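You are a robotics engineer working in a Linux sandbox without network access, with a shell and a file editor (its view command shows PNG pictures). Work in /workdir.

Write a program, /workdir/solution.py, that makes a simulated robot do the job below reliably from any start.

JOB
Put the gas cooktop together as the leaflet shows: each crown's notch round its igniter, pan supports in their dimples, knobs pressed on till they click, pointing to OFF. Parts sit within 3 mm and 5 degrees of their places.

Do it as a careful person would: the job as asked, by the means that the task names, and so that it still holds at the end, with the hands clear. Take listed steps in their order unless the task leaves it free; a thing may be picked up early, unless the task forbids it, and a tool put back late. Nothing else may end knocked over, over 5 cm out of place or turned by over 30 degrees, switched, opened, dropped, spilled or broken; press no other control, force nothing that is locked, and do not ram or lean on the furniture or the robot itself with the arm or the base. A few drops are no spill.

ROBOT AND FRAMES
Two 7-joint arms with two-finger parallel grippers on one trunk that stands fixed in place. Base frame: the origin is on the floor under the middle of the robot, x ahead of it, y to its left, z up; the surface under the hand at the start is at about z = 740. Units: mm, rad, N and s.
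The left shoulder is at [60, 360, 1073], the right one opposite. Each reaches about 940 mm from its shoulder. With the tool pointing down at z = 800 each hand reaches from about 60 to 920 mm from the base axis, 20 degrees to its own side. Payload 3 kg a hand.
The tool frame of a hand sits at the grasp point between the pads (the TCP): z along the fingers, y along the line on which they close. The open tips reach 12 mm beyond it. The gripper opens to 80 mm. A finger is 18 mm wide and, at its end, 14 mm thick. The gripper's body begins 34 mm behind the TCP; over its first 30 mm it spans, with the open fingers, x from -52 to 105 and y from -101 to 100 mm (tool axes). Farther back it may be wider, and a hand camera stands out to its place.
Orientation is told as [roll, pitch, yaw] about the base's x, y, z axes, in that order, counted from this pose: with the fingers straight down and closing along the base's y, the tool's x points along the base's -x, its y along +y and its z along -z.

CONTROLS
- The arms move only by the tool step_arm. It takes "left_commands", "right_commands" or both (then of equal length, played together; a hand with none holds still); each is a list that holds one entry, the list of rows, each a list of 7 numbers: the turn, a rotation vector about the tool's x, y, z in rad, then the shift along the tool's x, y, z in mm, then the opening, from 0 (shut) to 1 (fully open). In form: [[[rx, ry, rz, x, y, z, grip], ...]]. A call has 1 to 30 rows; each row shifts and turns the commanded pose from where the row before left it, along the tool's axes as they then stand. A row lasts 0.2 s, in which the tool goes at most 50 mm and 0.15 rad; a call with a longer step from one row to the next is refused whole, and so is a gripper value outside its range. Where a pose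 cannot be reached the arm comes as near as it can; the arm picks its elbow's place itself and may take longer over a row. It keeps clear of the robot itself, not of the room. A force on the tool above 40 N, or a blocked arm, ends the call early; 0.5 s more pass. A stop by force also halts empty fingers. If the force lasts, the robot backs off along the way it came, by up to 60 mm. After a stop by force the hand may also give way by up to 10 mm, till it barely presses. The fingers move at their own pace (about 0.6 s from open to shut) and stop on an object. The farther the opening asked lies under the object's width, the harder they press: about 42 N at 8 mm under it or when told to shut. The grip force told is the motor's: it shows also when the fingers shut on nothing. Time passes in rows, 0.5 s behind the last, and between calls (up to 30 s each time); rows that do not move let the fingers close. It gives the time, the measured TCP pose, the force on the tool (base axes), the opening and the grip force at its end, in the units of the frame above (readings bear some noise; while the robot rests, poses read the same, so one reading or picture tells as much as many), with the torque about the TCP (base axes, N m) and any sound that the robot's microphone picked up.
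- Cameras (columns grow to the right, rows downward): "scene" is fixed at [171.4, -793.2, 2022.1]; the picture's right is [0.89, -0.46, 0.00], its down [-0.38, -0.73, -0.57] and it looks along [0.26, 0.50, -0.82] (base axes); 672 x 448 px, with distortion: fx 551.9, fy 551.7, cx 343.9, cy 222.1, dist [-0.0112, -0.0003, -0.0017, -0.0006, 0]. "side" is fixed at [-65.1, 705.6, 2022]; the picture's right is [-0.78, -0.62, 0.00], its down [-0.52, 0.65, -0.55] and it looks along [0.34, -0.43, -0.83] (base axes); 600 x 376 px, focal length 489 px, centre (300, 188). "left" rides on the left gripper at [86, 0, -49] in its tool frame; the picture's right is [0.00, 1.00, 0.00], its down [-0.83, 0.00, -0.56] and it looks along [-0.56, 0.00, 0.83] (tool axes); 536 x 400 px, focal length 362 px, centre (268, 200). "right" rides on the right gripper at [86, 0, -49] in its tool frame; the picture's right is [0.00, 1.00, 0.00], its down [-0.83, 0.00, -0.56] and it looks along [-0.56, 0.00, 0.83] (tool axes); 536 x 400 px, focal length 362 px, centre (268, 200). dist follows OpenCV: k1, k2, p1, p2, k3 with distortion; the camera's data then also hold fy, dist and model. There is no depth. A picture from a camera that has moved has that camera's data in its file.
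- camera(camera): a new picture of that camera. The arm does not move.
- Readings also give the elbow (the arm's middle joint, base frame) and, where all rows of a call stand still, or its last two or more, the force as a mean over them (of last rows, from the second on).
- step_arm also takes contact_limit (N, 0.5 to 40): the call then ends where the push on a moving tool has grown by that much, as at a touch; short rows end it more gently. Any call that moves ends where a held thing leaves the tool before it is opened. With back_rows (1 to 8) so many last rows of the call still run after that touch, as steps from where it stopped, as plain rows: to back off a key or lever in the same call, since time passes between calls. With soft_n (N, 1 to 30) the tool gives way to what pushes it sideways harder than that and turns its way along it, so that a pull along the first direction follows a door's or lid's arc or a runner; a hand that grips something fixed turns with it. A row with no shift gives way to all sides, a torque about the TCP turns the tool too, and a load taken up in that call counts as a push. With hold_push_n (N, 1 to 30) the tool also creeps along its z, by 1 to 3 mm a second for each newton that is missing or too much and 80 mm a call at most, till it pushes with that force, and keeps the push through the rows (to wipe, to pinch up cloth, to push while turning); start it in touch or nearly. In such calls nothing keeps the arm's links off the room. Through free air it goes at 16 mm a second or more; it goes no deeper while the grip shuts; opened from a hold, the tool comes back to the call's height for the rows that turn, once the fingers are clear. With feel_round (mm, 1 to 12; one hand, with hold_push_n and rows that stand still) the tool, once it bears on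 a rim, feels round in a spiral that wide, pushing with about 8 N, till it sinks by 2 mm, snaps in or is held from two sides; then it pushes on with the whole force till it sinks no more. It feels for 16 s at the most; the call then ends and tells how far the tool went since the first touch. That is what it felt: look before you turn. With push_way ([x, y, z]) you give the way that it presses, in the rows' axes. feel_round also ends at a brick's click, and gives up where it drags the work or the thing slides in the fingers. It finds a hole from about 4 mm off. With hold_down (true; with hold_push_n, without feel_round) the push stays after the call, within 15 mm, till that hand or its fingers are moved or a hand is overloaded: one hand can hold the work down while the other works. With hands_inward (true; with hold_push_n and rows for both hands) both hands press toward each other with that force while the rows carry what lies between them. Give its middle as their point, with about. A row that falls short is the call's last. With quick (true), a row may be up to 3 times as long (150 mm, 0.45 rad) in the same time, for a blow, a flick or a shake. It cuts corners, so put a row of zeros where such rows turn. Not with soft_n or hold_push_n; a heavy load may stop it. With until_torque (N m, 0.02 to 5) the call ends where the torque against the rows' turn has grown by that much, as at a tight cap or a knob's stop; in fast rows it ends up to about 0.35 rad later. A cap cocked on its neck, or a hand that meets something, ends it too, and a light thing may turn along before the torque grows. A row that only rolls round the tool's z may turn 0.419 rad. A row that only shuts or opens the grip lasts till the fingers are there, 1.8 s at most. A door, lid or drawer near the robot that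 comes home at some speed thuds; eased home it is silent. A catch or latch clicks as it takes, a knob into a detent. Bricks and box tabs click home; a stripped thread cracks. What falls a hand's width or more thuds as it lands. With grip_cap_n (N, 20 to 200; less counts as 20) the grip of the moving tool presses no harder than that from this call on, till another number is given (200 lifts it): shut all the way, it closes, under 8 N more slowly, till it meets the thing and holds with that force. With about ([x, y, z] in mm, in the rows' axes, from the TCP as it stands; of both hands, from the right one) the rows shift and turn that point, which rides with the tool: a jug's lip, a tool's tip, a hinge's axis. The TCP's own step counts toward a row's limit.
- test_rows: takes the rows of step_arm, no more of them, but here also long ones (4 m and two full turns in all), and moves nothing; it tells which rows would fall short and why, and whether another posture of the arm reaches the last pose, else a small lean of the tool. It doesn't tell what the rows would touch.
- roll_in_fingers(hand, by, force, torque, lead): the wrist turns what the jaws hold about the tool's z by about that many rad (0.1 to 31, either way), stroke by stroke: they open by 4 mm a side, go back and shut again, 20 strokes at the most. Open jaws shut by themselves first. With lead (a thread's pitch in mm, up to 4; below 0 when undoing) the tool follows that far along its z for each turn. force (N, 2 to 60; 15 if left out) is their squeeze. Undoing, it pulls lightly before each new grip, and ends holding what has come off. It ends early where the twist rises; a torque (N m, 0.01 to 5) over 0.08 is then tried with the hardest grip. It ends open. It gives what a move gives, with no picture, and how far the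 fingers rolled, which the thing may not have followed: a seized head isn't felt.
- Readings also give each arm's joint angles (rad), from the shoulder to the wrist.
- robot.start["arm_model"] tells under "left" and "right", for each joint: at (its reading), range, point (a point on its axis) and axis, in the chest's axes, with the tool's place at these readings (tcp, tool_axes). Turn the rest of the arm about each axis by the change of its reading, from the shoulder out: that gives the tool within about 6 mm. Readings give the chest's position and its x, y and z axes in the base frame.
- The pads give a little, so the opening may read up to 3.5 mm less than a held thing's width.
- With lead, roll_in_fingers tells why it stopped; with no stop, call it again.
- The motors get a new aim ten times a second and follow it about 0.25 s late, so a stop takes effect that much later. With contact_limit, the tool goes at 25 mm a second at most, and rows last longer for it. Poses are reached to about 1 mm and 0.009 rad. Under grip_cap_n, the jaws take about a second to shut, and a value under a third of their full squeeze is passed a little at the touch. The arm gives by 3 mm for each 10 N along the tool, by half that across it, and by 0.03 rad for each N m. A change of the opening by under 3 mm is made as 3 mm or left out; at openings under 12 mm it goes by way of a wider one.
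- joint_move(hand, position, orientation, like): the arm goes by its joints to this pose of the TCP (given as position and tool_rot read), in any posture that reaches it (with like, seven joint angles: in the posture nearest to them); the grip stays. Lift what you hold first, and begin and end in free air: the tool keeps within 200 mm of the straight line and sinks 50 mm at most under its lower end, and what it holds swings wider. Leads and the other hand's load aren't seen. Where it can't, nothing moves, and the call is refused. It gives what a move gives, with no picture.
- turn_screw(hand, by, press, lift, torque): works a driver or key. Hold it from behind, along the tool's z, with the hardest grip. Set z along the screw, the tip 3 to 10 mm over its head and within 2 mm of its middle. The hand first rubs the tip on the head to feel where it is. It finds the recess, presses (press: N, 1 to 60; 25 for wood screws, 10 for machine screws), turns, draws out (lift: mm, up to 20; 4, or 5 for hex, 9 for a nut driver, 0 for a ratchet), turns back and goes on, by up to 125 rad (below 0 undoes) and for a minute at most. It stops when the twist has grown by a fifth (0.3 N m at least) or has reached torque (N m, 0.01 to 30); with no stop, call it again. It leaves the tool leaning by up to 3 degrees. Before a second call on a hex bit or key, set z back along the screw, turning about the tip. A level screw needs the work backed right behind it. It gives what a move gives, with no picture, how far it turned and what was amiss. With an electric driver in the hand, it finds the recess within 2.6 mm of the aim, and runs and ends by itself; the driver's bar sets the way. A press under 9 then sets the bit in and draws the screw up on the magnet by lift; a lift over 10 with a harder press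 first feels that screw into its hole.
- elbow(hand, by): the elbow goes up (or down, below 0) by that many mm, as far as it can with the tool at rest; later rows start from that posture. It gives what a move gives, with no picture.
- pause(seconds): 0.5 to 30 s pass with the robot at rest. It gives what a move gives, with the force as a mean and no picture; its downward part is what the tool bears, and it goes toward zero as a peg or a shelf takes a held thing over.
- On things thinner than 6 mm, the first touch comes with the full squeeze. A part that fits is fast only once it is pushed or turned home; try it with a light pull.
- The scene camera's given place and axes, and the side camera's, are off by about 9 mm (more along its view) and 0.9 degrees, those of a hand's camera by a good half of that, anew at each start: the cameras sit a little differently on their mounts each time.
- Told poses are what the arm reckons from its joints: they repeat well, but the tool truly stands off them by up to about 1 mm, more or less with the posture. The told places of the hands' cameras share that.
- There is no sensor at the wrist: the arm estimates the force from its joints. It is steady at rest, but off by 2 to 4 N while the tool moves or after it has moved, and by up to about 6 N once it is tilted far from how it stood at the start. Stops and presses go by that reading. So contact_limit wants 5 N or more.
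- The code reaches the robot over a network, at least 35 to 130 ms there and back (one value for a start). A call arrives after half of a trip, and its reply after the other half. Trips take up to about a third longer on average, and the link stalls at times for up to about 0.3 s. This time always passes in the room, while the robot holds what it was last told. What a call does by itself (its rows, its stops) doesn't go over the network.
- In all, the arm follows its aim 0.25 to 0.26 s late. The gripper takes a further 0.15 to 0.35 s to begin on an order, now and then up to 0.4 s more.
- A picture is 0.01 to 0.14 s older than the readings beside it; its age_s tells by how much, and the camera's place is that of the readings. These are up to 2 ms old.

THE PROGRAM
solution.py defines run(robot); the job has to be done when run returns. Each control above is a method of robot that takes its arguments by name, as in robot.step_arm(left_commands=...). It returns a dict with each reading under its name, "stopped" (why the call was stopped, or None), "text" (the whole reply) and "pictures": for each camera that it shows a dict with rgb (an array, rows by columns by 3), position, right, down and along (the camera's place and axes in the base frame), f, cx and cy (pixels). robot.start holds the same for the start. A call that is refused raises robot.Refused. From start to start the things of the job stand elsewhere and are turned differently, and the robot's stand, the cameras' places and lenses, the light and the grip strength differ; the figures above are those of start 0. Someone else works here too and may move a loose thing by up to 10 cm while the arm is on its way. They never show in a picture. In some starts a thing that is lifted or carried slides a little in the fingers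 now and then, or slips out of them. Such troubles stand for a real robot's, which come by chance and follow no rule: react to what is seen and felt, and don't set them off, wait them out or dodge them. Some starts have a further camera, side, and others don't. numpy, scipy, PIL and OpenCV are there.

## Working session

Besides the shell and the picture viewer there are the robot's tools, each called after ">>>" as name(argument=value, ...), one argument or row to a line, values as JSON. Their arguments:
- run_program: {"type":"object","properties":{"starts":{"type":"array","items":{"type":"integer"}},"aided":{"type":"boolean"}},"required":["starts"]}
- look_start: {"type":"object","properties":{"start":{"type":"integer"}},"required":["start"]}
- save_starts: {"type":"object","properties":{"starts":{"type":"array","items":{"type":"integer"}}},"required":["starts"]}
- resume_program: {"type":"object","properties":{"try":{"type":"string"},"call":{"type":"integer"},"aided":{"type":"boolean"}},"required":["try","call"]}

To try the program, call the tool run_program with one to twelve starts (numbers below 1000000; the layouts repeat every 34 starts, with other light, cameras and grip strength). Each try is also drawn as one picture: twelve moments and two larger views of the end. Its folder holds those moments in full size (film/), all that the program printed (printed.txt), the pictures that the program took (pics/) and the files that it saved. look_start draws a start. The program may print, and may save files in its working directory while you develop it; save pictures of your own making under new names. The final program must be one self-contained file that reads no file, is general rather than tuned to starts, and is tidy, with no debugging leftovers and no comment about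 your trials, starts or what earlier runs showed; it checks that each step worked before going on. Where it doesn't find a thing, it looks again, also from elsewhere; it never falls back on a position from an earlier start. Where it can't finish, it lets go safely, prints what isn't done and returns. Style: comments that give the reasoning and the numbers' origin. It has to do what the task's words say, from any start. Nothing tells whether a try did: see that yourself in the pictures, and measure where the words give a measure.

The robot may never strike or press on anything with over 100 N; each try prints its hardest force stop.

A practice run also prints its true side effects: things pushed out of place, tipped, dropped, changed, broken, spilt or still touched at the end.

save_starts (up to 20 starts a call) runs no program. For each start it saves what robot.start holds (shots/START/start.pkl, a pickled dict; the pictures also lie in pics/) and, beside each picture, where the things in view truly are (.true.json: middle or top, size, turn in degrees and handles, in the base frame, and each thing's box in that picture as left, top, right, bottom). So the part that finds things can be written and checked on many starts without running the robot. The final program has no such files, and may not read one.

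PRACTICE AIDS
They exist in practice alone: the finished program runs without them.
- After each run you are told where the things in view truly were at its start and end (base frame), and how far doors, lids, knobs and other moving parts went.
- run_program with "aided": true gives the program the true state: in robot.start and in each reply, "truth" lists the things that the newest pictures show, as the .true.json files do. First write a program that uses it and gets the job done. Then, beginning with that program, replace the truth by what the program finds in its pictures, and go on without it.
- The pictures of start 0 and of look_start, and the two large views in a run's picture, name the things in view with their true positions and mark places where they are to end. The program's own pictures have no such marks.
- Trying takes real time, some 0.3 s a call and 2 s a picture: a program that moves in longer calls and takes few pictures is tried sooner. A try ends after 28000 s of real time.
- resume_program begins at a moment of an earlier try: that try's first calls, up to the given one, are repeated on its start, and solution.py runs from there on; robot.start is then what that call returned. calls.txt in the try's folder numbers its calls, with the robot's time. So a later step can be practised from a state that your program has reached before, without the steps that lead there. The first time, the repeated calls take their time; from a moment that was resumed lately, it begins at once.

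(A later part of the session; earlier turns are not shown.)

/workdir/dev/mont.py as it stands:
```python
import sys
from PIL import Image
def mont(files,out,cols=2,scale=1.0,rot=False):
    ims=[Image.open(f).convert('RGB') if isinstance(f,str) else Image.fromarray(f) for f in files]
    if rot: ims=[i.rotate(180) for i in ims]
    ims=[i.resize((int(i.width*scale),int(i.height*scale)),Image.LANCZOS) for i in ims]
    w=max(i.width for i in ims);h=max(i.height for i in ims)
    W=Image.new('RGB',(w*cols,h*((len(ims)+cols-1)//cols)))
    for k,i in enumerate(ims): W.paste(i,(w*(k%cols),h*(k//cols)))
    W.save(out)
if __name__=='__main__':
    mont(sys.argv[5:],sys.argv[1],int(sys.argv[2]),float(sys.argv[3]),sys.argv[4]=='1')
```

View /workdir/v/a.png

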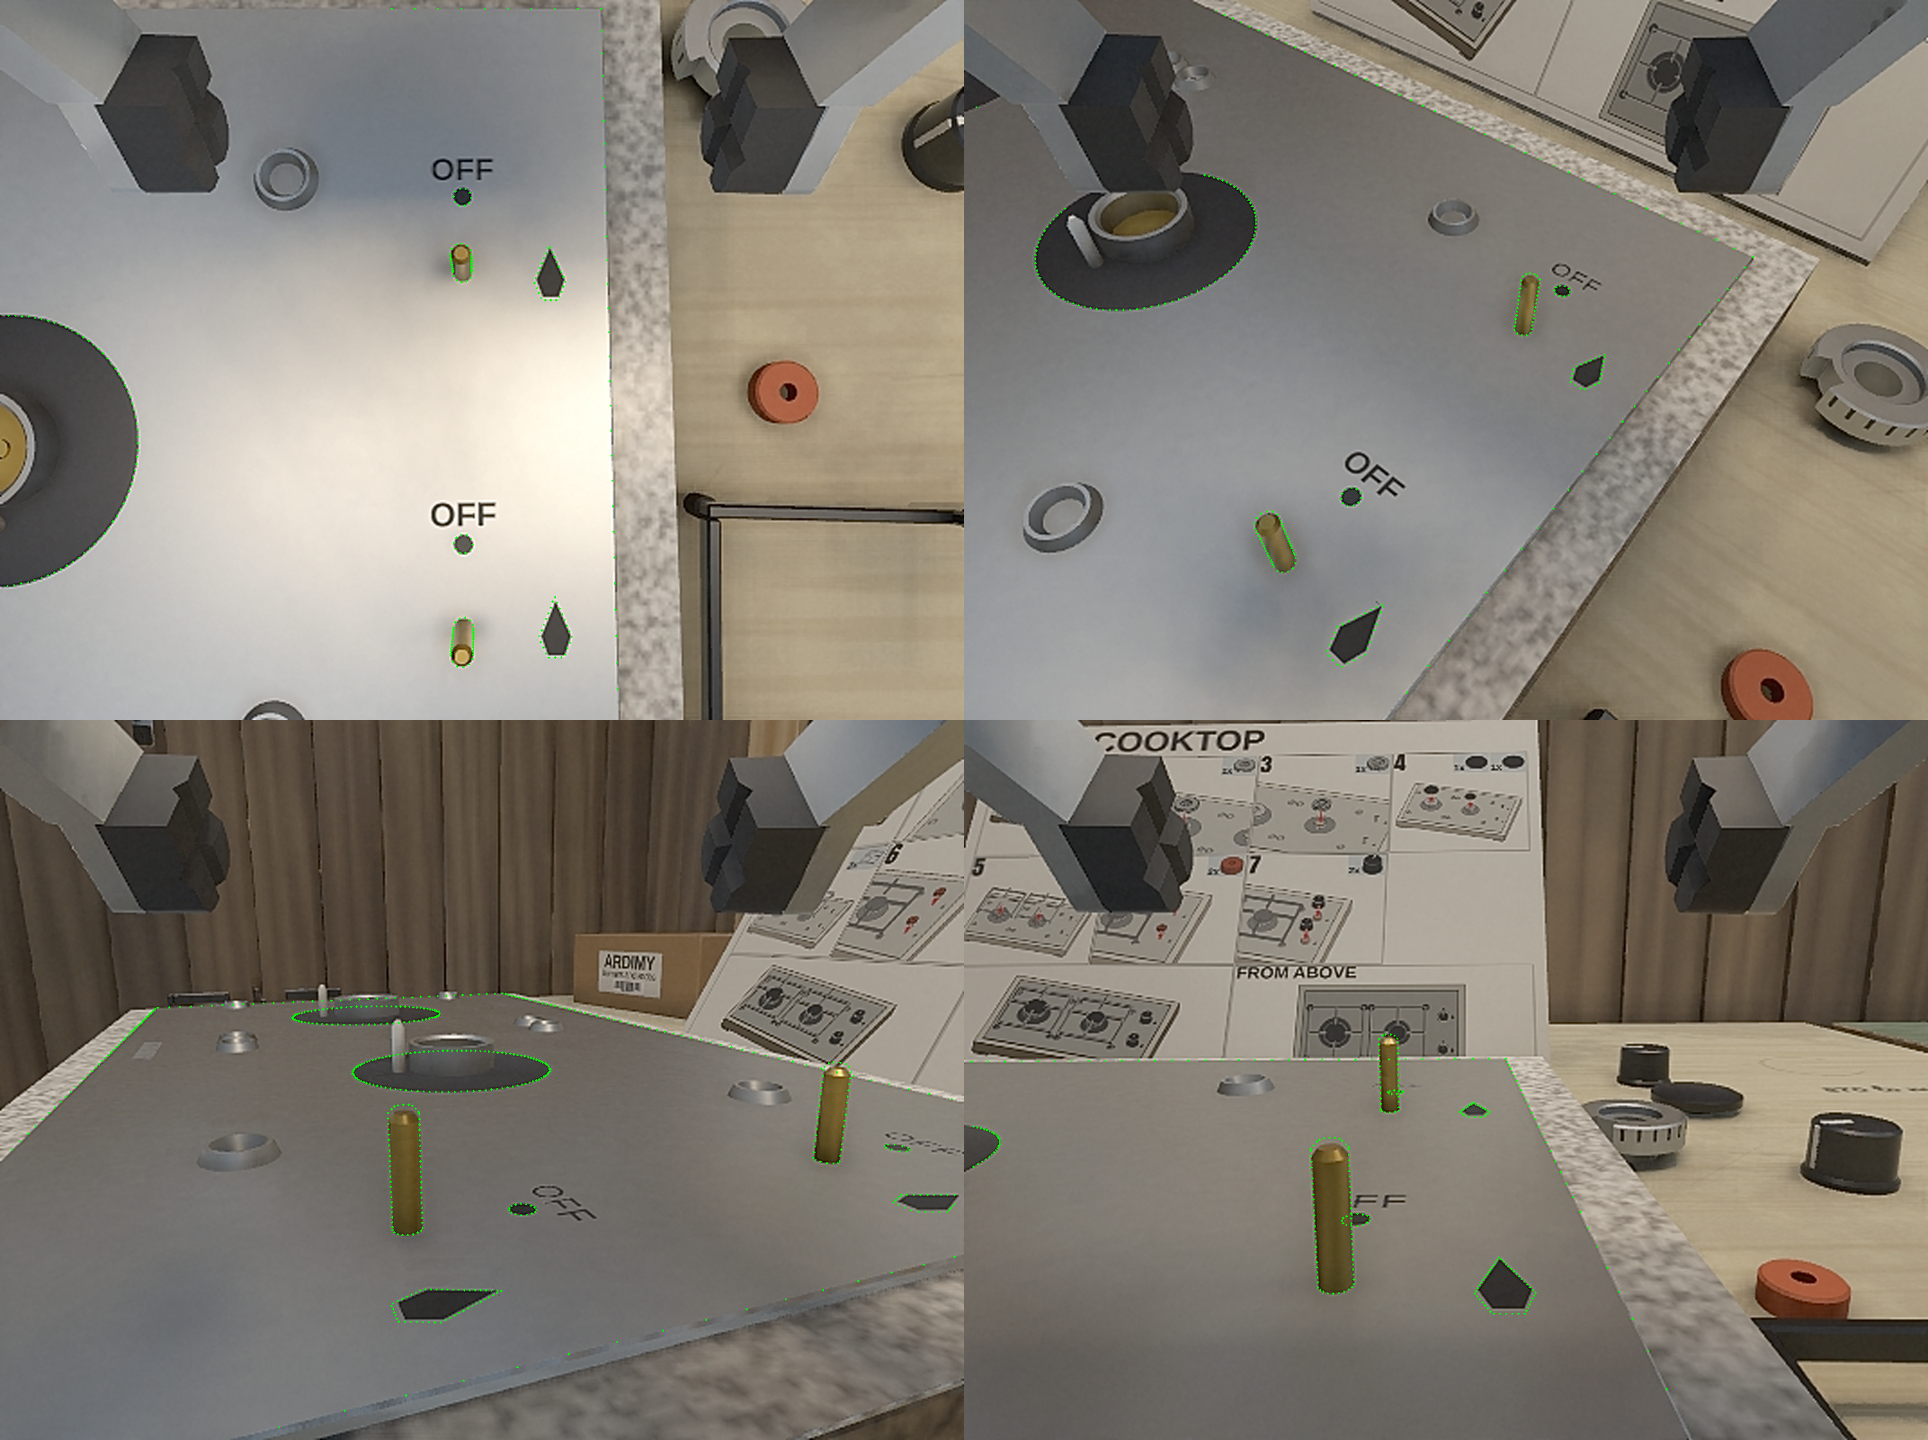

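```bash
cd /workdir && ls -la . src dev && cat src/00_head.py src/10_shapes.py
```

```text
.:
total 44
drwxr-xr-x  9 agent agent 4096 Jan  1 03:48 .
drwxr-xr-x 22 root  root  4096 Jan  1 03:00 ..
drwxr-xr-x  2 agent agent 4096 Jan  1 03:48 dev
drwxr-xr-x  2 agent agent 4096 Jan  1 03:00 pics
drwxr-xr-x 41 agent agent 4096 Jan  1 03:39 runs
drwxr-xr-x 36 agent agent 4096 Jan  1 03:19 shots
-rw-r--r--  1 agent agent 3600 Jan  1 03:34 solution.py
drwxr-xr-x  2 agent agent 4096 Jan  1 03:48 src
drwxr-xr-x  3 agent agent 4096 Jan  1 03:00 start0
drwxr-xr-x  2 agent agent 4096 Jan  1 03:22 v

dev:
total 148
drwxr-xr-x 2 agent agent  4096 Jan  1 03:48 .
drwxr-xr-x 9 agent agent  4096 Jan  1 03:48 ..
-rw-r--r-- 1 agent agent 18990 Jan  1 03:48 _all.py
-rw-r--r-- 1 agent agent  2881 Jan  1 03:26 ba.py
-rw-r--r-- 1 agent agent  2882 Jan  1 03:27 ba2.py
-rw-r--r-- 1 agent agent   360 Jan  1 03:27 ba2_cam.npy
-rw-r--r-- 1 agent agent  1785 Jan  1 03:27 ba3.py
-rw-r--r-- 1 agent agent   360 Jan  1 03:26 ba_cam.npy
-rw-r--r-- 1 agent agent   360 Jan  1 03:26 ba_tool.npy
-rw-r--r-- 1 agent agent  2639 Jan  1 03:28 base.py
-rw-r--r-- 1 agent agent   466 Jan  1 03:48 cal1.pkl
-rw-r--r-- 1 agent agent  2078 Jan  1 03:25 geo.py
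-rw-r--r-- 1 agent agent   624 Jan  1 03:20 lay.py
-rw-r--r-- 1 agent agent   230 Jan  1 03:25 ld.py
-rw-r--r-- 1 agent agent  1147 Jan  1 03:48 lib.py
-rw-r--r-- 1 agent agent  1572 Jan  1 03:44 maps.py
-rw-r--r-- 1 agent agent  1756 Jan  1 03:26 meas.py
-rw-r--r-- 1 agent agent   630 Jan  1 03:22 mont.py
-rw-r--r-- 1 agent agent 60562 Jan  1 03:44 truth.pkl

src:
total 32
drwxr-xr-x 2 agent agent  4096 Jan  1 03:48 .
drwxr-xr-x 9 agent agent  4096 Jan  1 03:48 ..
-rw-r--r-- 1 agent agent  2257 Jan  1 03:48 00_head.py
-rw-r--r-- 1 agent agent  4551 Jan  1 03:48 10_shapes.py
-rw-r--r-- 1 agent agent 12182 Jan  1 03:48 20_view.py
"""Assemble the gas cooktop in the leaflet's order: crowns, caps, pan supports, seals, knobs.

Everything is measured with the two hand cameras, by fitting the known shapes of the
things to the edges in the pictures.  The printed plate of the cooktop doubles as the
target on which each camera's mount is calibrated.  A part is looked at again just before
it is gripped, in the fingers just before it is set down, and once more on its seat.

Lengths are in mm and angles in rad.  The sizes of the things and of the hand were
measured in close-up pictures; heights of a thing count from its underside.
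"""
from dataclasses import dataclass, field
from itertools import product

import cv2
import numpy as np
from scipy.ndimage import gaussian_filter1d, map_coordinates, maximum_filter
from scipy.spatial.transform import Rotation

UP = np.array([0.0, 0.0, 1.0])
TABLE_Z = 740.0
PLATE_Z = TABLE_Z + 50.0        # the steel plate lies on a slab of worktop


# ---------------------------------------------------------------------------- poses

def turn(vector):
    return Rotation.from_rotvec(vector).as_matrix()


def wrap(angle, period=2 * np.pi):
    return (angle + period / 2) % period - period / 2


def heading(angle):
    return np.array([np.cos(angle), np.sin(angle), 0.0])


@dataclass
class Pose:
    """Where a frame stands: its origin, and its axes as columns."""
    p: np.ndarray
    R: np.ndarray

    @staticmethod
    def level(x, y, z, yaw=0.0):
        return Pose(np.array([x, y, z], float), turn(yaw * UP))

    def __call__(self, points):
        return np.asarray(points, float) @ self.R.T + self.p

    def __mul__(self, inner):
        return Pose(self(inner.p), self.R @ inner.R)

    def inverse(self):
        return Pose(-self.p @ self.R, self.R.T)

    def shifted(self, shift):
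        return Pose(self.p + shift, self.R)

    def moved(self, step, frame):
        """Shifted by step[:3] along the frame's axes and turned by step[3:] about them."""
        return frame * Pose(np.asarray(step[:3], float), turn(step[3:])) * frame.inverse() * self

    @property
    def yaw(self):
        return np.arctan2(self.R[1, 0], self.R[0, 0])

    @property
    def tilt(self):
        return np.arccos(np.clip(self.R[2, 2], -1, 1))


# ---------------------------------------------------------------------------- shapes

# How a piece's outline shows: the mix of R, G and B that rises on the way out of it.
# Grey metal may be lighter or darker than what is behind it, so any change counts there.
DARK, LIGHT, BRASS, RED, ANY = range(5)
EDGE_MIX = np.array([[1 / 3, 1 / 3, 1 / 3], [-1 / 3, -1 / 3, -1 / 3], [-0.3, 0, 1], [-1, 1, 0],
                     [0, 0, 0]])


@dataclass
class Piece:
    """A convex piece of a thing.  Solid pieces merge into one silhouette; marks lie on top."""
    points: np.ndarray
    edge: int
    solid: bool = True


def lathe(profile, at=(0, 0), sides=48):
    """Points of a body of revolution with these (radius, height) rims."""
    angles = np.arange(sides) * 2 * np.pi / sides
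    return np.array([[at[0] + r * np.cos(a), at[1] + r * np.sin(a), z]
                     for r, z in profile for a in angles])


def box(xs, ys, zs):
    return np.array(list(product(xs, ys, zs)), float)


def quarters(points):
    return [points @ turn(k * np.pi / 2 * UP).T for k in range(4)]


# The cooktop's frame lies on the plate in the middle of the small burner, with x away from
# the robot and y toward the large burner.  The igniters stand on the -x side of their cups
# and the OFF dots on the +x side of their spindles.
BURNERS = {"large": (0.0, 195.0), "small": (0.0, 0.0)}
DISC_RADIUS = {"large": 50.8, "small": 41.8}
SPINDLES = [(55.0, -143.0), (-55.0, -143.0)]
SPINDLE_HEIGHT = 25.0
CUP_HEIGHT = 12.0
FOOT_SPAN = 86.0                # dimples, and the supports' feet, lie this far out in x and y
SLAB = ((-163.0, 163.0), (-208.0, 318.0))
FLAME = np.array([[9, 0, 0], [-3, 5, 0], [-9, 2.5, 0], [-9, -2.5, 0], [-3, -5, 0]], float)

DISCS = [Piece(lathe([(DISC_RADIUS[size], 0)], at), DARK, False) for size, at in BURNERS.items()]
COOKTOP = DISCS + [Piece(box((-144.6, 144.6), (-189.6, 299.6), (0,)), ANY, False)]
for spindle in SPINDLES:
    COOKTOP += [Piece(lathe([(2.9, 0)], np.add(spindle, (25, 0)), 16), DARK, False),
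                Piece(FLAME + (spindle[0], spindle[1] - 28, 0), DARK, False),
                Piece(lathe([(3, 0), (3, SPINDLE_HEIGHT - 1.2), (1.9, SPINDLE_HEIGHT)], spindle, 16),
                      BRASS)]

# The leaflet is an A3 board that leans back on a prop; its frame lies in the middle of its
# lower edge, with x toward the prop.
LEAFLET_TOP = np.array([136.0, 0.0, 264.0])
LEAFLET = [Piece(np.array([k * LEAFLET_TOP + (0, y, 0) for k in (0, 1) for y in (-210, 210)]), ANY)]


@dataclass(eq=False)
class Kind:
    """A kind of loose part.  A crown's notch and a knob's pointer lie on its +x side."""
    name: str
    family: str
    radius: float
    height: float
    grip_height: float          # of the TCP over the part's underside
    grip_width: float
    shape: list = field(repr=False)


def crown(size, radius):
    # A ring on a neck that goes into the cup; the cap's spigot goes into the recess on top.
    return Kind(size + " crown", "crown", radius, 22.0, 22.0, 2 * radius,
                [Piece(lathe([(radius, 8), (radius, 21), (radius - 1, 22)]), ANY),
                 Piece(lathe([(14, 0), (14, 8)]), ANY),
                 Piece(lathe([(15.7, 22)]), ANY, False)])


def cap(size, radius):
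    return Kind(size + " cap", "cap", radius, 12.0, 14.5, 2 * radius,
                [Piece(lathe([(radius, 3), (radius, 9), (radius - 3, 12)]), DARK),
                 Piece(lathe([(14, 0), (14, 3)]), DARK)])


CROWNS = {"large": crown("large", 34.7), "small": crown("small", 25.7)}
CAPS = {"large": cap("large", 36.0), "small": cap("small", 27.0)}
SEAL = Kind("spindle seal", "seal", 11.3, 9.0, 14.0, 22.6,
            [Piece(lathe([(11.3, 0), (11.3, 9)]), RED)])
KNOB = Kind("knob", "knob", 19.0, 26.0, 24.0, 34.6,
            [Piece(lathe([(17.3, 4), (17.3, 25), (16.3, 26)]), DARK),
             Piece(lathe([(19, 0), (19, 3), (17.3, 4.5)]), DARK)])
# A square frame on four feet; from the middle of each side a post carries a bar that points
# inward and bears the pan.
SUPPORT = Kind("pan support", "support", 128.0, 44.0, 44.0, 5.0,
               [Piece(points, DARK) for one in (box((83, 89), (-89, 89), (14, 22)),
                                                box((29, 88.5), (-2.5, 2.5), (34, 44)),
                                                box((83.5, 88.5), (-2.5, 2.5), (22, 44)),
                                                lathe([(4.5, 0), (4.5, 14)], (86, 86), 12))
                for points in quarters(one)])
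ROUND_KINDS = [*CROWNS.values(), *CAPS.values(), SEAL, KNOB]
```

```bash
cd /workdir && cat src/20_view.py && cat dev/lib.py && cat dev/base.py
```

```text
# ---------------------------------------------------------------------------- pictures

# The hand camera's nominal place in the tool frame; it looks 34 degrees off the fingers.
CAMERA_TILT = np.arctan2(0.5628, 0.8266)
CAMERA_IN_TOOL = Pose(np.array([85.7, 0.0, -49.2]),
                      turn([0, -CAMERA_TILT, 0]) @ turn(np.pi / 2 * UP))


def finger_pieces(opening):
    """Corners of both fingers in the tool frame: the pad, and the shank that slants outward."""
    inner = opening / 2
    pad = box((-9.5, 9.5), (inner - 1, inner + 15), (-5.5, 12.5))
    shank = np.vstack([box((-10, 10), (inner + 8, inner + 15), (-5,)),
                       box((-12, 12), (inner + 14, inner + 27), (-20, -36))])
    return [points * (1, side, 1) for points in (pad, shank) for side in (1, -1)]


class View:
    """A picture of a hand camera, with the pose of the tool that it was taken from."""

    def __init__(self, picture, tcp, opening, mount):
        self.rgb = picture["rgb"].astype(np.float32)
        self.focal = picture["f"]
        self.centre = np.array([picture["cx"], picture["cy"]]) - 0.5
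        # The camera's axes are told with more digits than the tool's.
        axes = np.column_stack([picture["right"], picture["down"], picture["along"]])
        self.tool = Pose(np.array(tcp, float),
                         Rotation.from_matrix(axes).as_matrix() @ CAMERA_IN_TOOL.R.T)
        self.opening = opening
        self.set_mount(mount)

    def set_mount(self, mount):
        """mount: the camera's shift and turn from its nominal place, in its own axes."""
        self.camera = self.tool * CAMERA_IN_TOOL * Pose(mount[:3], turn(mount[3:]))
        self.open = np.zeros(self.rgb.shape[:2], np.uint8)
        self.open[3:-3, 3:-3] = 1
        for piece in finger_pieces(self.opening):
            self.cover(self.tool(piece), self.open, margin=4)

    def project(self, points):
        local = (points - self.camera.p) @ self.camera.R
        return self.centre + self.focal * local[..., :2] / np.maximum(local[..., 2:], 1.0)

    def hull(self, points):
        return cv2.convexHull(np.clip(self.project(points), -5000, 5000).astype(np.float32))

    def cover(self, points, mask, margin=0):
        """Clear the mask where a convex body with these corners shows."""
        hull = np.round(self.hull(points)).astype(np.int32)
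        cv2.fillConvexPoly(mask, hull, 0)
        if margin:
            cv2.polylines(mask, [hull], True, 0, 2 * margin)

    def open_except(self, bodies):
        mask = self.open.copy()
        for body in bodies:
            self.cover(body, mask, margin=2)
        return mask

    def shows(self, pixels, mask=None):
        mask = self.open if mask is None else mask
        column, row = np.round(pixels[..., 0]).astype(int), np.round(pixels[..., 1]).astype(int)
        return mask[np.clip(row, 0, mask.shape[0] - 1), np.clip(column, 0, mask.shape[1] - 1)] > 0

    def colours(self, pixels):
        return np.stack([map_coordinates(self.rgb[..., k], [pixels[..., 1], pixels[..., 0]],
                                         order=1, mode="nearest") for k in range(3)], axis=-1)

    def scale_at(self, point):
        """Millimetres per pixel."""
        return np.linalg.norm(point - self.camera.p) / self.focal


class Grid:
    """A raster over a level rectangle, onto which pictures are laid out as maps."""

    def __init__(self, xs, ys, cell):
        self.cell = cell
        self.x, self.y = np.meshgrid(np.arange(*xs, cell), np.arange(*ys, cell), indexing="ij")

    @staticmethod
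    def around(point, reach, cell):
        return Grid((point[0] - reach, point[0] + reach), (point[1] - reach, point[1] + reach), cell)

    def lay_out(self, view, image, z, mask=None):
        """The image on the plane at height z, and where the view shows that plane."""
        pixels = view.project(np.dstack([self.x, self.y, np.full_like(self.x, z, float)]))
        pixels = np.clip(pixels, -9, 9999).astype(np.float32)
        laid = cv2.remap(image, pixels, None, cv2.INTER_LINEAR, borderMode=cv2.BORDER_REPLICATE)
        return laid, view.shows(pixels, mask)

    def peaks(self, score, least, apart, most):
        size = int(2 * apart / self.cell) + 1
        rows, columns = np.nonzero((score == maximum_filter(score, size)) & (score > least))
        order = np.argsort(-score[rows, columns])[:most]
        return list(zip(rows[order], columns[order]))

    def kernel(self, radius):
        """Offsets in x and y of the cells of a square filter."""
        steps = np.arange(-np.ceil(radius / self.cell), np.ceil(radius / self.cell) + 1) * self.cell
        return np.meshgrid(steps, steps, indexing="ij")


def correlate(image, kernel):
    return cv2.filter2D(image.astype(np.float32), -1, kernel.astype(np.float32),
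                        borderType=cv2.BORDER_CONSTANT)


# ---------------------------------------------------------------------------- fitting shapes

def outline(view, shape, pose, mask):
    """Points about 3 pixels apart on a shape's outline: place, pixel, outward normal, edge."""
    corners = [pose(piece.points) for piece in shape]
    found = []
    for piece, points in zip(shape, corners):
        if ((points - view.camera.p) @ view.camera.R[:, 2]).max() < 20:
            continue
        ring = points[cv2.convexHull(view.project(points).astype(np.float32), returnPoints=False)[:, 0]]
        sides = np.roll(ring, -1, axis=0) - ring
        lengths = np.linalg.norm(sides, axis=1)
        ends = np.cumsum(lengths)
        step = max(3 * view.scale_at(ring.mean(axis=0)), ends[-1] / 200)
        along = np.linspace(0, ends[-1], max(int(ends[-1] / step), 10), endpoint=False) + 1e-3
        side = np.searchsorted(ends, along)
        direction = sides[side] / lengths[side, None]
        places = ring[side] + direction * (along - ends[side] + lengths[side])[:, None]
        pixels = view.project(places)
        tangent = view.project(places + 0.1 * direction) - pixels
        normals = tangent[:, ::-1] * (1, -1) / (np.linalg.norm(tangent, axis=1, keepdims=True) + 1e-9)
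        keep = view.shows(pixels + 2 * normals, mask) & view.shows(pixels - 2 * normals, mask)
        if piece.solid and keep.any():
            clear = np.ones_like(view.open)
            for other, other_points in zip(shape, corners):
                if other.solid and other is not piece:
                    view.cover(other_points, clear)
            keep &= view.shows(pixels + 1.5 * normals, clear)
        found.append(np.column_stack([places, pixels, normals, np.full(len(side), piece.edge)])[keep])
    found = np.vstack(found) if found else np.zeros((0, 8))
    return found[:, :3], found[:, 3:5], found[:, 5:7], found[:, 7].astype(int)


@dataclass
class Edges:
    """Edges found across an outline."""
    places: np.ndarray
    pull: np.ndarray            # pixels that the outline moves outward per mm of each axis
    gap: np.ndarray             # pixels from the outline out to the edge
    weight: np.ndarray          # 0 where no edge shows, 1 for a clear one

    def slopes(self, frame):
        """How the outline answers shifts along the frame's axes and turns about them."""
        return np.hstack([self.pull @ frame.R, np.cross(self.places - frame.p, self.pull) @ frame.R])


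def find_edges(view, shape, pose, reach, mask=None):
    """The strongest edge within reach (pixels) of each point of the shape's outline."""
    places, pixels, normals, edge = outline(view, shape, pose, mask)
    offsets = np.arange(-reach - 2, reach + 2.01, 0.5)
    profiles = view.colours(pixels[:, None] + normals[:, None] * offsets[:, None])
    rise = 2 * gaussian_filter1d(profiles, 1.4, axis=1, order=1, mode="nearest")
    strength = np.where((edge == ANY)[:, None], np.sqrt((rise ** 2).mean(axis=2)),
                        np.einsum("nok,nk->no", rise, EDGE_MIX[edge]))
    middle, before, after = strength[:, 1:-1], strength[:, :-2], strength[:, 2:]
    offsets = offsets[1:-1]
    is_peak = (middle >= before) & (middle > after) & (np.abs(offsets) <= reach)
    # Of two like edges the nearer one is the likelier.
    merit = np.where(is_peak, np.maximum(middle, 0), 0) * (1 - 0.5 * (offsets / reach) ** 2).clip(0)
    best = (np.arange(len(merit)), merit.argmax(axis=1))
    bend = np.minimum(before[best] - 2 * middle[best] + after[best], -1e-6)
    gap = offsets[best[1]] + np.clip(0.25 * (before[best] - after[best]) / bend, -0.25, 0.25)
    # Grain gives slopes of 1 to 2 grey levels per pixel.
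    weight = np.where(merit[best] > 0, np.clip((middle[best] - 1.5) / 4, 0, 1), 0)
    pull = np.column_stack([((view.project(places + 0.1 * axis) - pixels) * normals).sum(axis=1) / 0.1
                            for axis in np.eye(3)])
    return Edges(places, pull, gap, weight)


def solve_step(slopes, gap, weight, so_far, spread, tolerance):
    """Least squares that gives up on far edges; the unknowns stay near zero by their spread."""
    step = np.zeros(len(spread))
    scaled = slopes * spread
    for width in (3 * tolerance, 2 * tolerance, tolerance, tolerance):
        miss = gap - slopes @ step
        trust = weight / (1 + (miss / width) ** 2) ** 2
        normal = scaled.T @ (scaled * trust[:, None]) + np.eye(len(spread))
        step = spread * np.linalg.solve(normal, scaled.T @ (trust * gap) - so_far / spread)
    return step


@dataclass
class Fit:
    pose: Pose
    match: float                # share of the visible outline that lies on an edge
    count: int                  # visible points of the outline


def fit_shape(view, shape, pose, spread, reach, frame=None, mask=None):
    """Move a shape onto its edges.

    spread: how far the shifts along and the turns about the frame's axes may be off.
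    reach: how far off the outline may be at first, in mm.
    """
    frame = frame or Pose(pose.p, np.eye(3))
    spread = np.maximum(np.array(spread, float), 1e-6)
    reach = max(reach / view.scale_at(frame.p), 2.0)
    total = np.zeros(6)
    for width in (reach, reach, max(reach / 2, 2), max(reach / 4, 2), 2):
        edges = find_edges(view, shape, pose.moved(total, frame), width, mask)
        slopes = edges.slopes(frame.shifted(frame.R @ total[:3]))
        step = solve_step(slopes, edges.gap, edges.weight, total, spread, max(width / 3, 0.7))
        total += step
    on_edge = edges.weight * (np.abs(edges.gap - slopes @ step) < 1.0)
    return Fit(pose.moved(total, frame), on_edge.sum() / max(len(on_edge), 1), len(on_edge))


def calibrate(views, mount, cooktop):
    """One camera's mount and the cooktop's pose, from views of the plate with the wrist turned.

    The mount is off by several mm and about 0.01 rad.  Each view also gets a small error of
    its own, since the told pose of the tool is off by up to 1 mm with the arm's posture.
    """
    spread = np.r_[[6.0] * 3, [0.012] * 3, 20, 20, 0.5, 1e-6, 1e-6, 0.05,
                   np.tile([0.4] * 3 + [0.002] * 3, len(views))]
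    total = np.r_[mount, np.zeros(len(spread) - 6)]
    frame = Pose(cooktop.p, np.eye(3))
    for shape, reach in ((DISCS, 16), (DISCS, 10), (DISCS, 5), (COOKTOP, 2.5), (COOKTOP, 1), (COOKTOP, 0)):
        rows, gaps, weights = [], [], []
        for k, view in enumerate(views):
            own = slice(12 + 6 * k, 18 + 6 * k)
            view.set_mount(total[:6] + total[own])
            width = max(reach / view.scale_at(cooktop.p), 2.0)
            edges = find_edges(view, shape, cooktop.moved(total[6:12], frame), width)
            slopes = np.zeros((len(edges.gap), len(spread)))
            slopes[:, :6] = slopes[:, own] = -edges.slopes(view.camera)
            slopes[:, 6:12] = edges.slopes(frame)
            rows.append(slopes)
            gaps.append(edges.gap)
            weights.append(edges.weight)
        rows, gaps, weights = np.vstack(rows), np.concatenate(gaps), np.concatenate(weights)
        step = solve_step(rows, gaps, weights, total, spread, max(reach / 2, 0.7))
        total += step
    for view in views:
        view.set_mount(total[:6])
    on_edge = weights * (np.abs(gaps - rows @ step) < 1.0)
    return total[:6], Fit(cooktop.moved(total[6:12], frame), on_edge.mean(), len(on_edge))


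import glob,pickle,os,sys,time
sys.path.insert(0,'/workdir/dev')
from mont import mont
_src=''.join(open(f).read() for f in sorted(glob.glob('/workdir/src/*.py')))
open('/workdir/dev/_all.py','w').write(_src)
from _all import *
TR=pickle.load(open('/workdir/dev/truth.pkl','rb'))
def load(run,pat='v*'): return [pickle.load(open(f,'rb')) for f in sorted(glob.glob(f'/workdir/runs/{run}/{pat}.pkl'))]
def mkview(v,mount=np.zeros(6)): return View(v['pic'],v['p'],v.get('w',80.),mount)
def survey_raw(s): return load(os.path.basename(glob.glob(f'/workdir/runs/0[01]*_start{s+34}')[0]),'s[0-3]*')
def overlay(view,shape,pose,z=3,crop=True,gamma=.7,im=None,pad=25):
    pl,px,n,e=outline(view,shape,pose,None)
    if im is None: im=cv2.resize((255*(view.rgb/255)**gamma).astype(np.uint8),None,fx=z,fy=z,interpolation=cv2.INTER_CUBIC)
    for p in px: cv2.circle(im,tuple(int(round(((c+.5)*z-.5)*4)) for c in p),3,(0,255,0),-1,shift=2)
    if crop and len(px):
        a=np.maximum((px.min(0)-pad)*z,0).astype(int); b=((px.max(0)+pad)*z).astype(int); im=im[a[1]:b[1],a[0]:b[0]]
    return np.ascontiguousarray(im[::-1,::-1]) if crop is not None else im
import numpy as np, cv2, pickle
from scipy.spatial.transform import Rotation as Rot
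R0=np.diag([-1.,1,-1])
def rpy(r): return Rot.from_euler('xyz',r).as_matrix()@R0
class Arm:
    def __init__(s,robot,hand):
        s.r=robot; s.h=hand; s.grip=1.0; s.read(robot.start); s.grip=min(1,robot.start[hand+'_gripper_width']/79.9)
    def read(s,o):
        s.o=o; s.p=np.array(o[s.h+'_position'],float); s.R=rpy(o[s.h+'_tool_rot'])
        s.f=np.array(o[s.h+'_force']); s.w=o[s.h+'_gripper_width']
    def rows(s,p,R,step=45,astep=0.14,grip=None):
        if grip is not None: s.grip=grip
        rv=Rot.from_matrix(s.R.T@R).as_rotvec(); d=np.array(p,float)-s.p
        n=max(1,int(np.ceil(max(np.linalg.norm(d)/step,np.linalg.norm(rv)/astep))))
        out=[];Rc=s.R
        for i in range(n):
            out.append([*(rv/n),*(Rc.T@d/n),s.grip]); Rc=Rc@Rot.from_rotvec(rv/n).as_matrix()
        return [[float(v) for v in r] for r in out]
    def go(s,p,R=None,step=45,astep=0.14,grip=None,**k):
        if R is None: R=s.R
        rows=s.rows(p,R,step,astep,grip)
        for i in range(0,len(rows),30):
            o=s.r.step_arm(**{s.h+'_commands':[rows[i:i+30]]},**k); s.read(o)
            if o['stopped']: break
        print(s.h,'go',np.round(p,1),'->',s.p,o[s.h+'_tool_rot'],'f',s.f,'w',s.w,'stop',o['stopped'],list(o['pictures']))
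        return o
    def look(s,name=None):
        o=s.r.camera(camera=s.h); pic=o['pictures'][s.h]
        if name: pickle.dump(dict(pic=pic,p=s.p,R=s.R,truth=o.get('truth')),open(name+'.pkl','wb'))
        return pic
CAM=np.array([86.,0,-49]); TILT=np.arctan2(0.5631,0.8265)
def cam_pose(campos,yaw,pitch_from_down):
    "tool pose with the camera at campos, looking pitch_from_down off the vertical toward yaw"
    R=rpy([0,-(pitch_from_down-TILT),yaw]); return np.array(campos,float)-R@CAM,R
def aim(target,dist,yaw,tilt,up=0):
    yaw=np.radians(yaw);tilt=np.radians(tilt)
    d=np.array([np.sin(tilt)*np.cos(yaw),np.sin(tilt)*np.sin(yaw),-np.cos(tilt)])
    return cam_pose(np.array(target,float)-dist*d,yaw,tilt+np.radians(up))
def Y(deg): return rpy([0,0,np.radians(deg)])
def gripto(A,g,n=5,**k):
    A.grip=g; o=A.r.step_arm(**{A.h+'_commands':[[[0,0,0,0,0,0,g]]*n]},**k); A.read(o); print('grip',g,A.w,o[A.h+'_finger_force'],A.p,A.f); return o
def snap(A,name,B=None):
    o=A.o if name[0]=='s' else A.r.pause(seconds=.5); A.read(o); c=A.r.camera(camera=A.h); d=dict(pic=c['pictures'][A.h],p=A.p,R=A.R,w=A.w,truth=c.get('truth'),q=o[A.h+'_joint angles'],t=o['time'])
    if B: B.read(o); d.update(pB=B.p,RB=B.R,qB=o[B.h+'_joint angles'])
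    pickle.dump(d,open(name+'.pkl','wb')); return d
```

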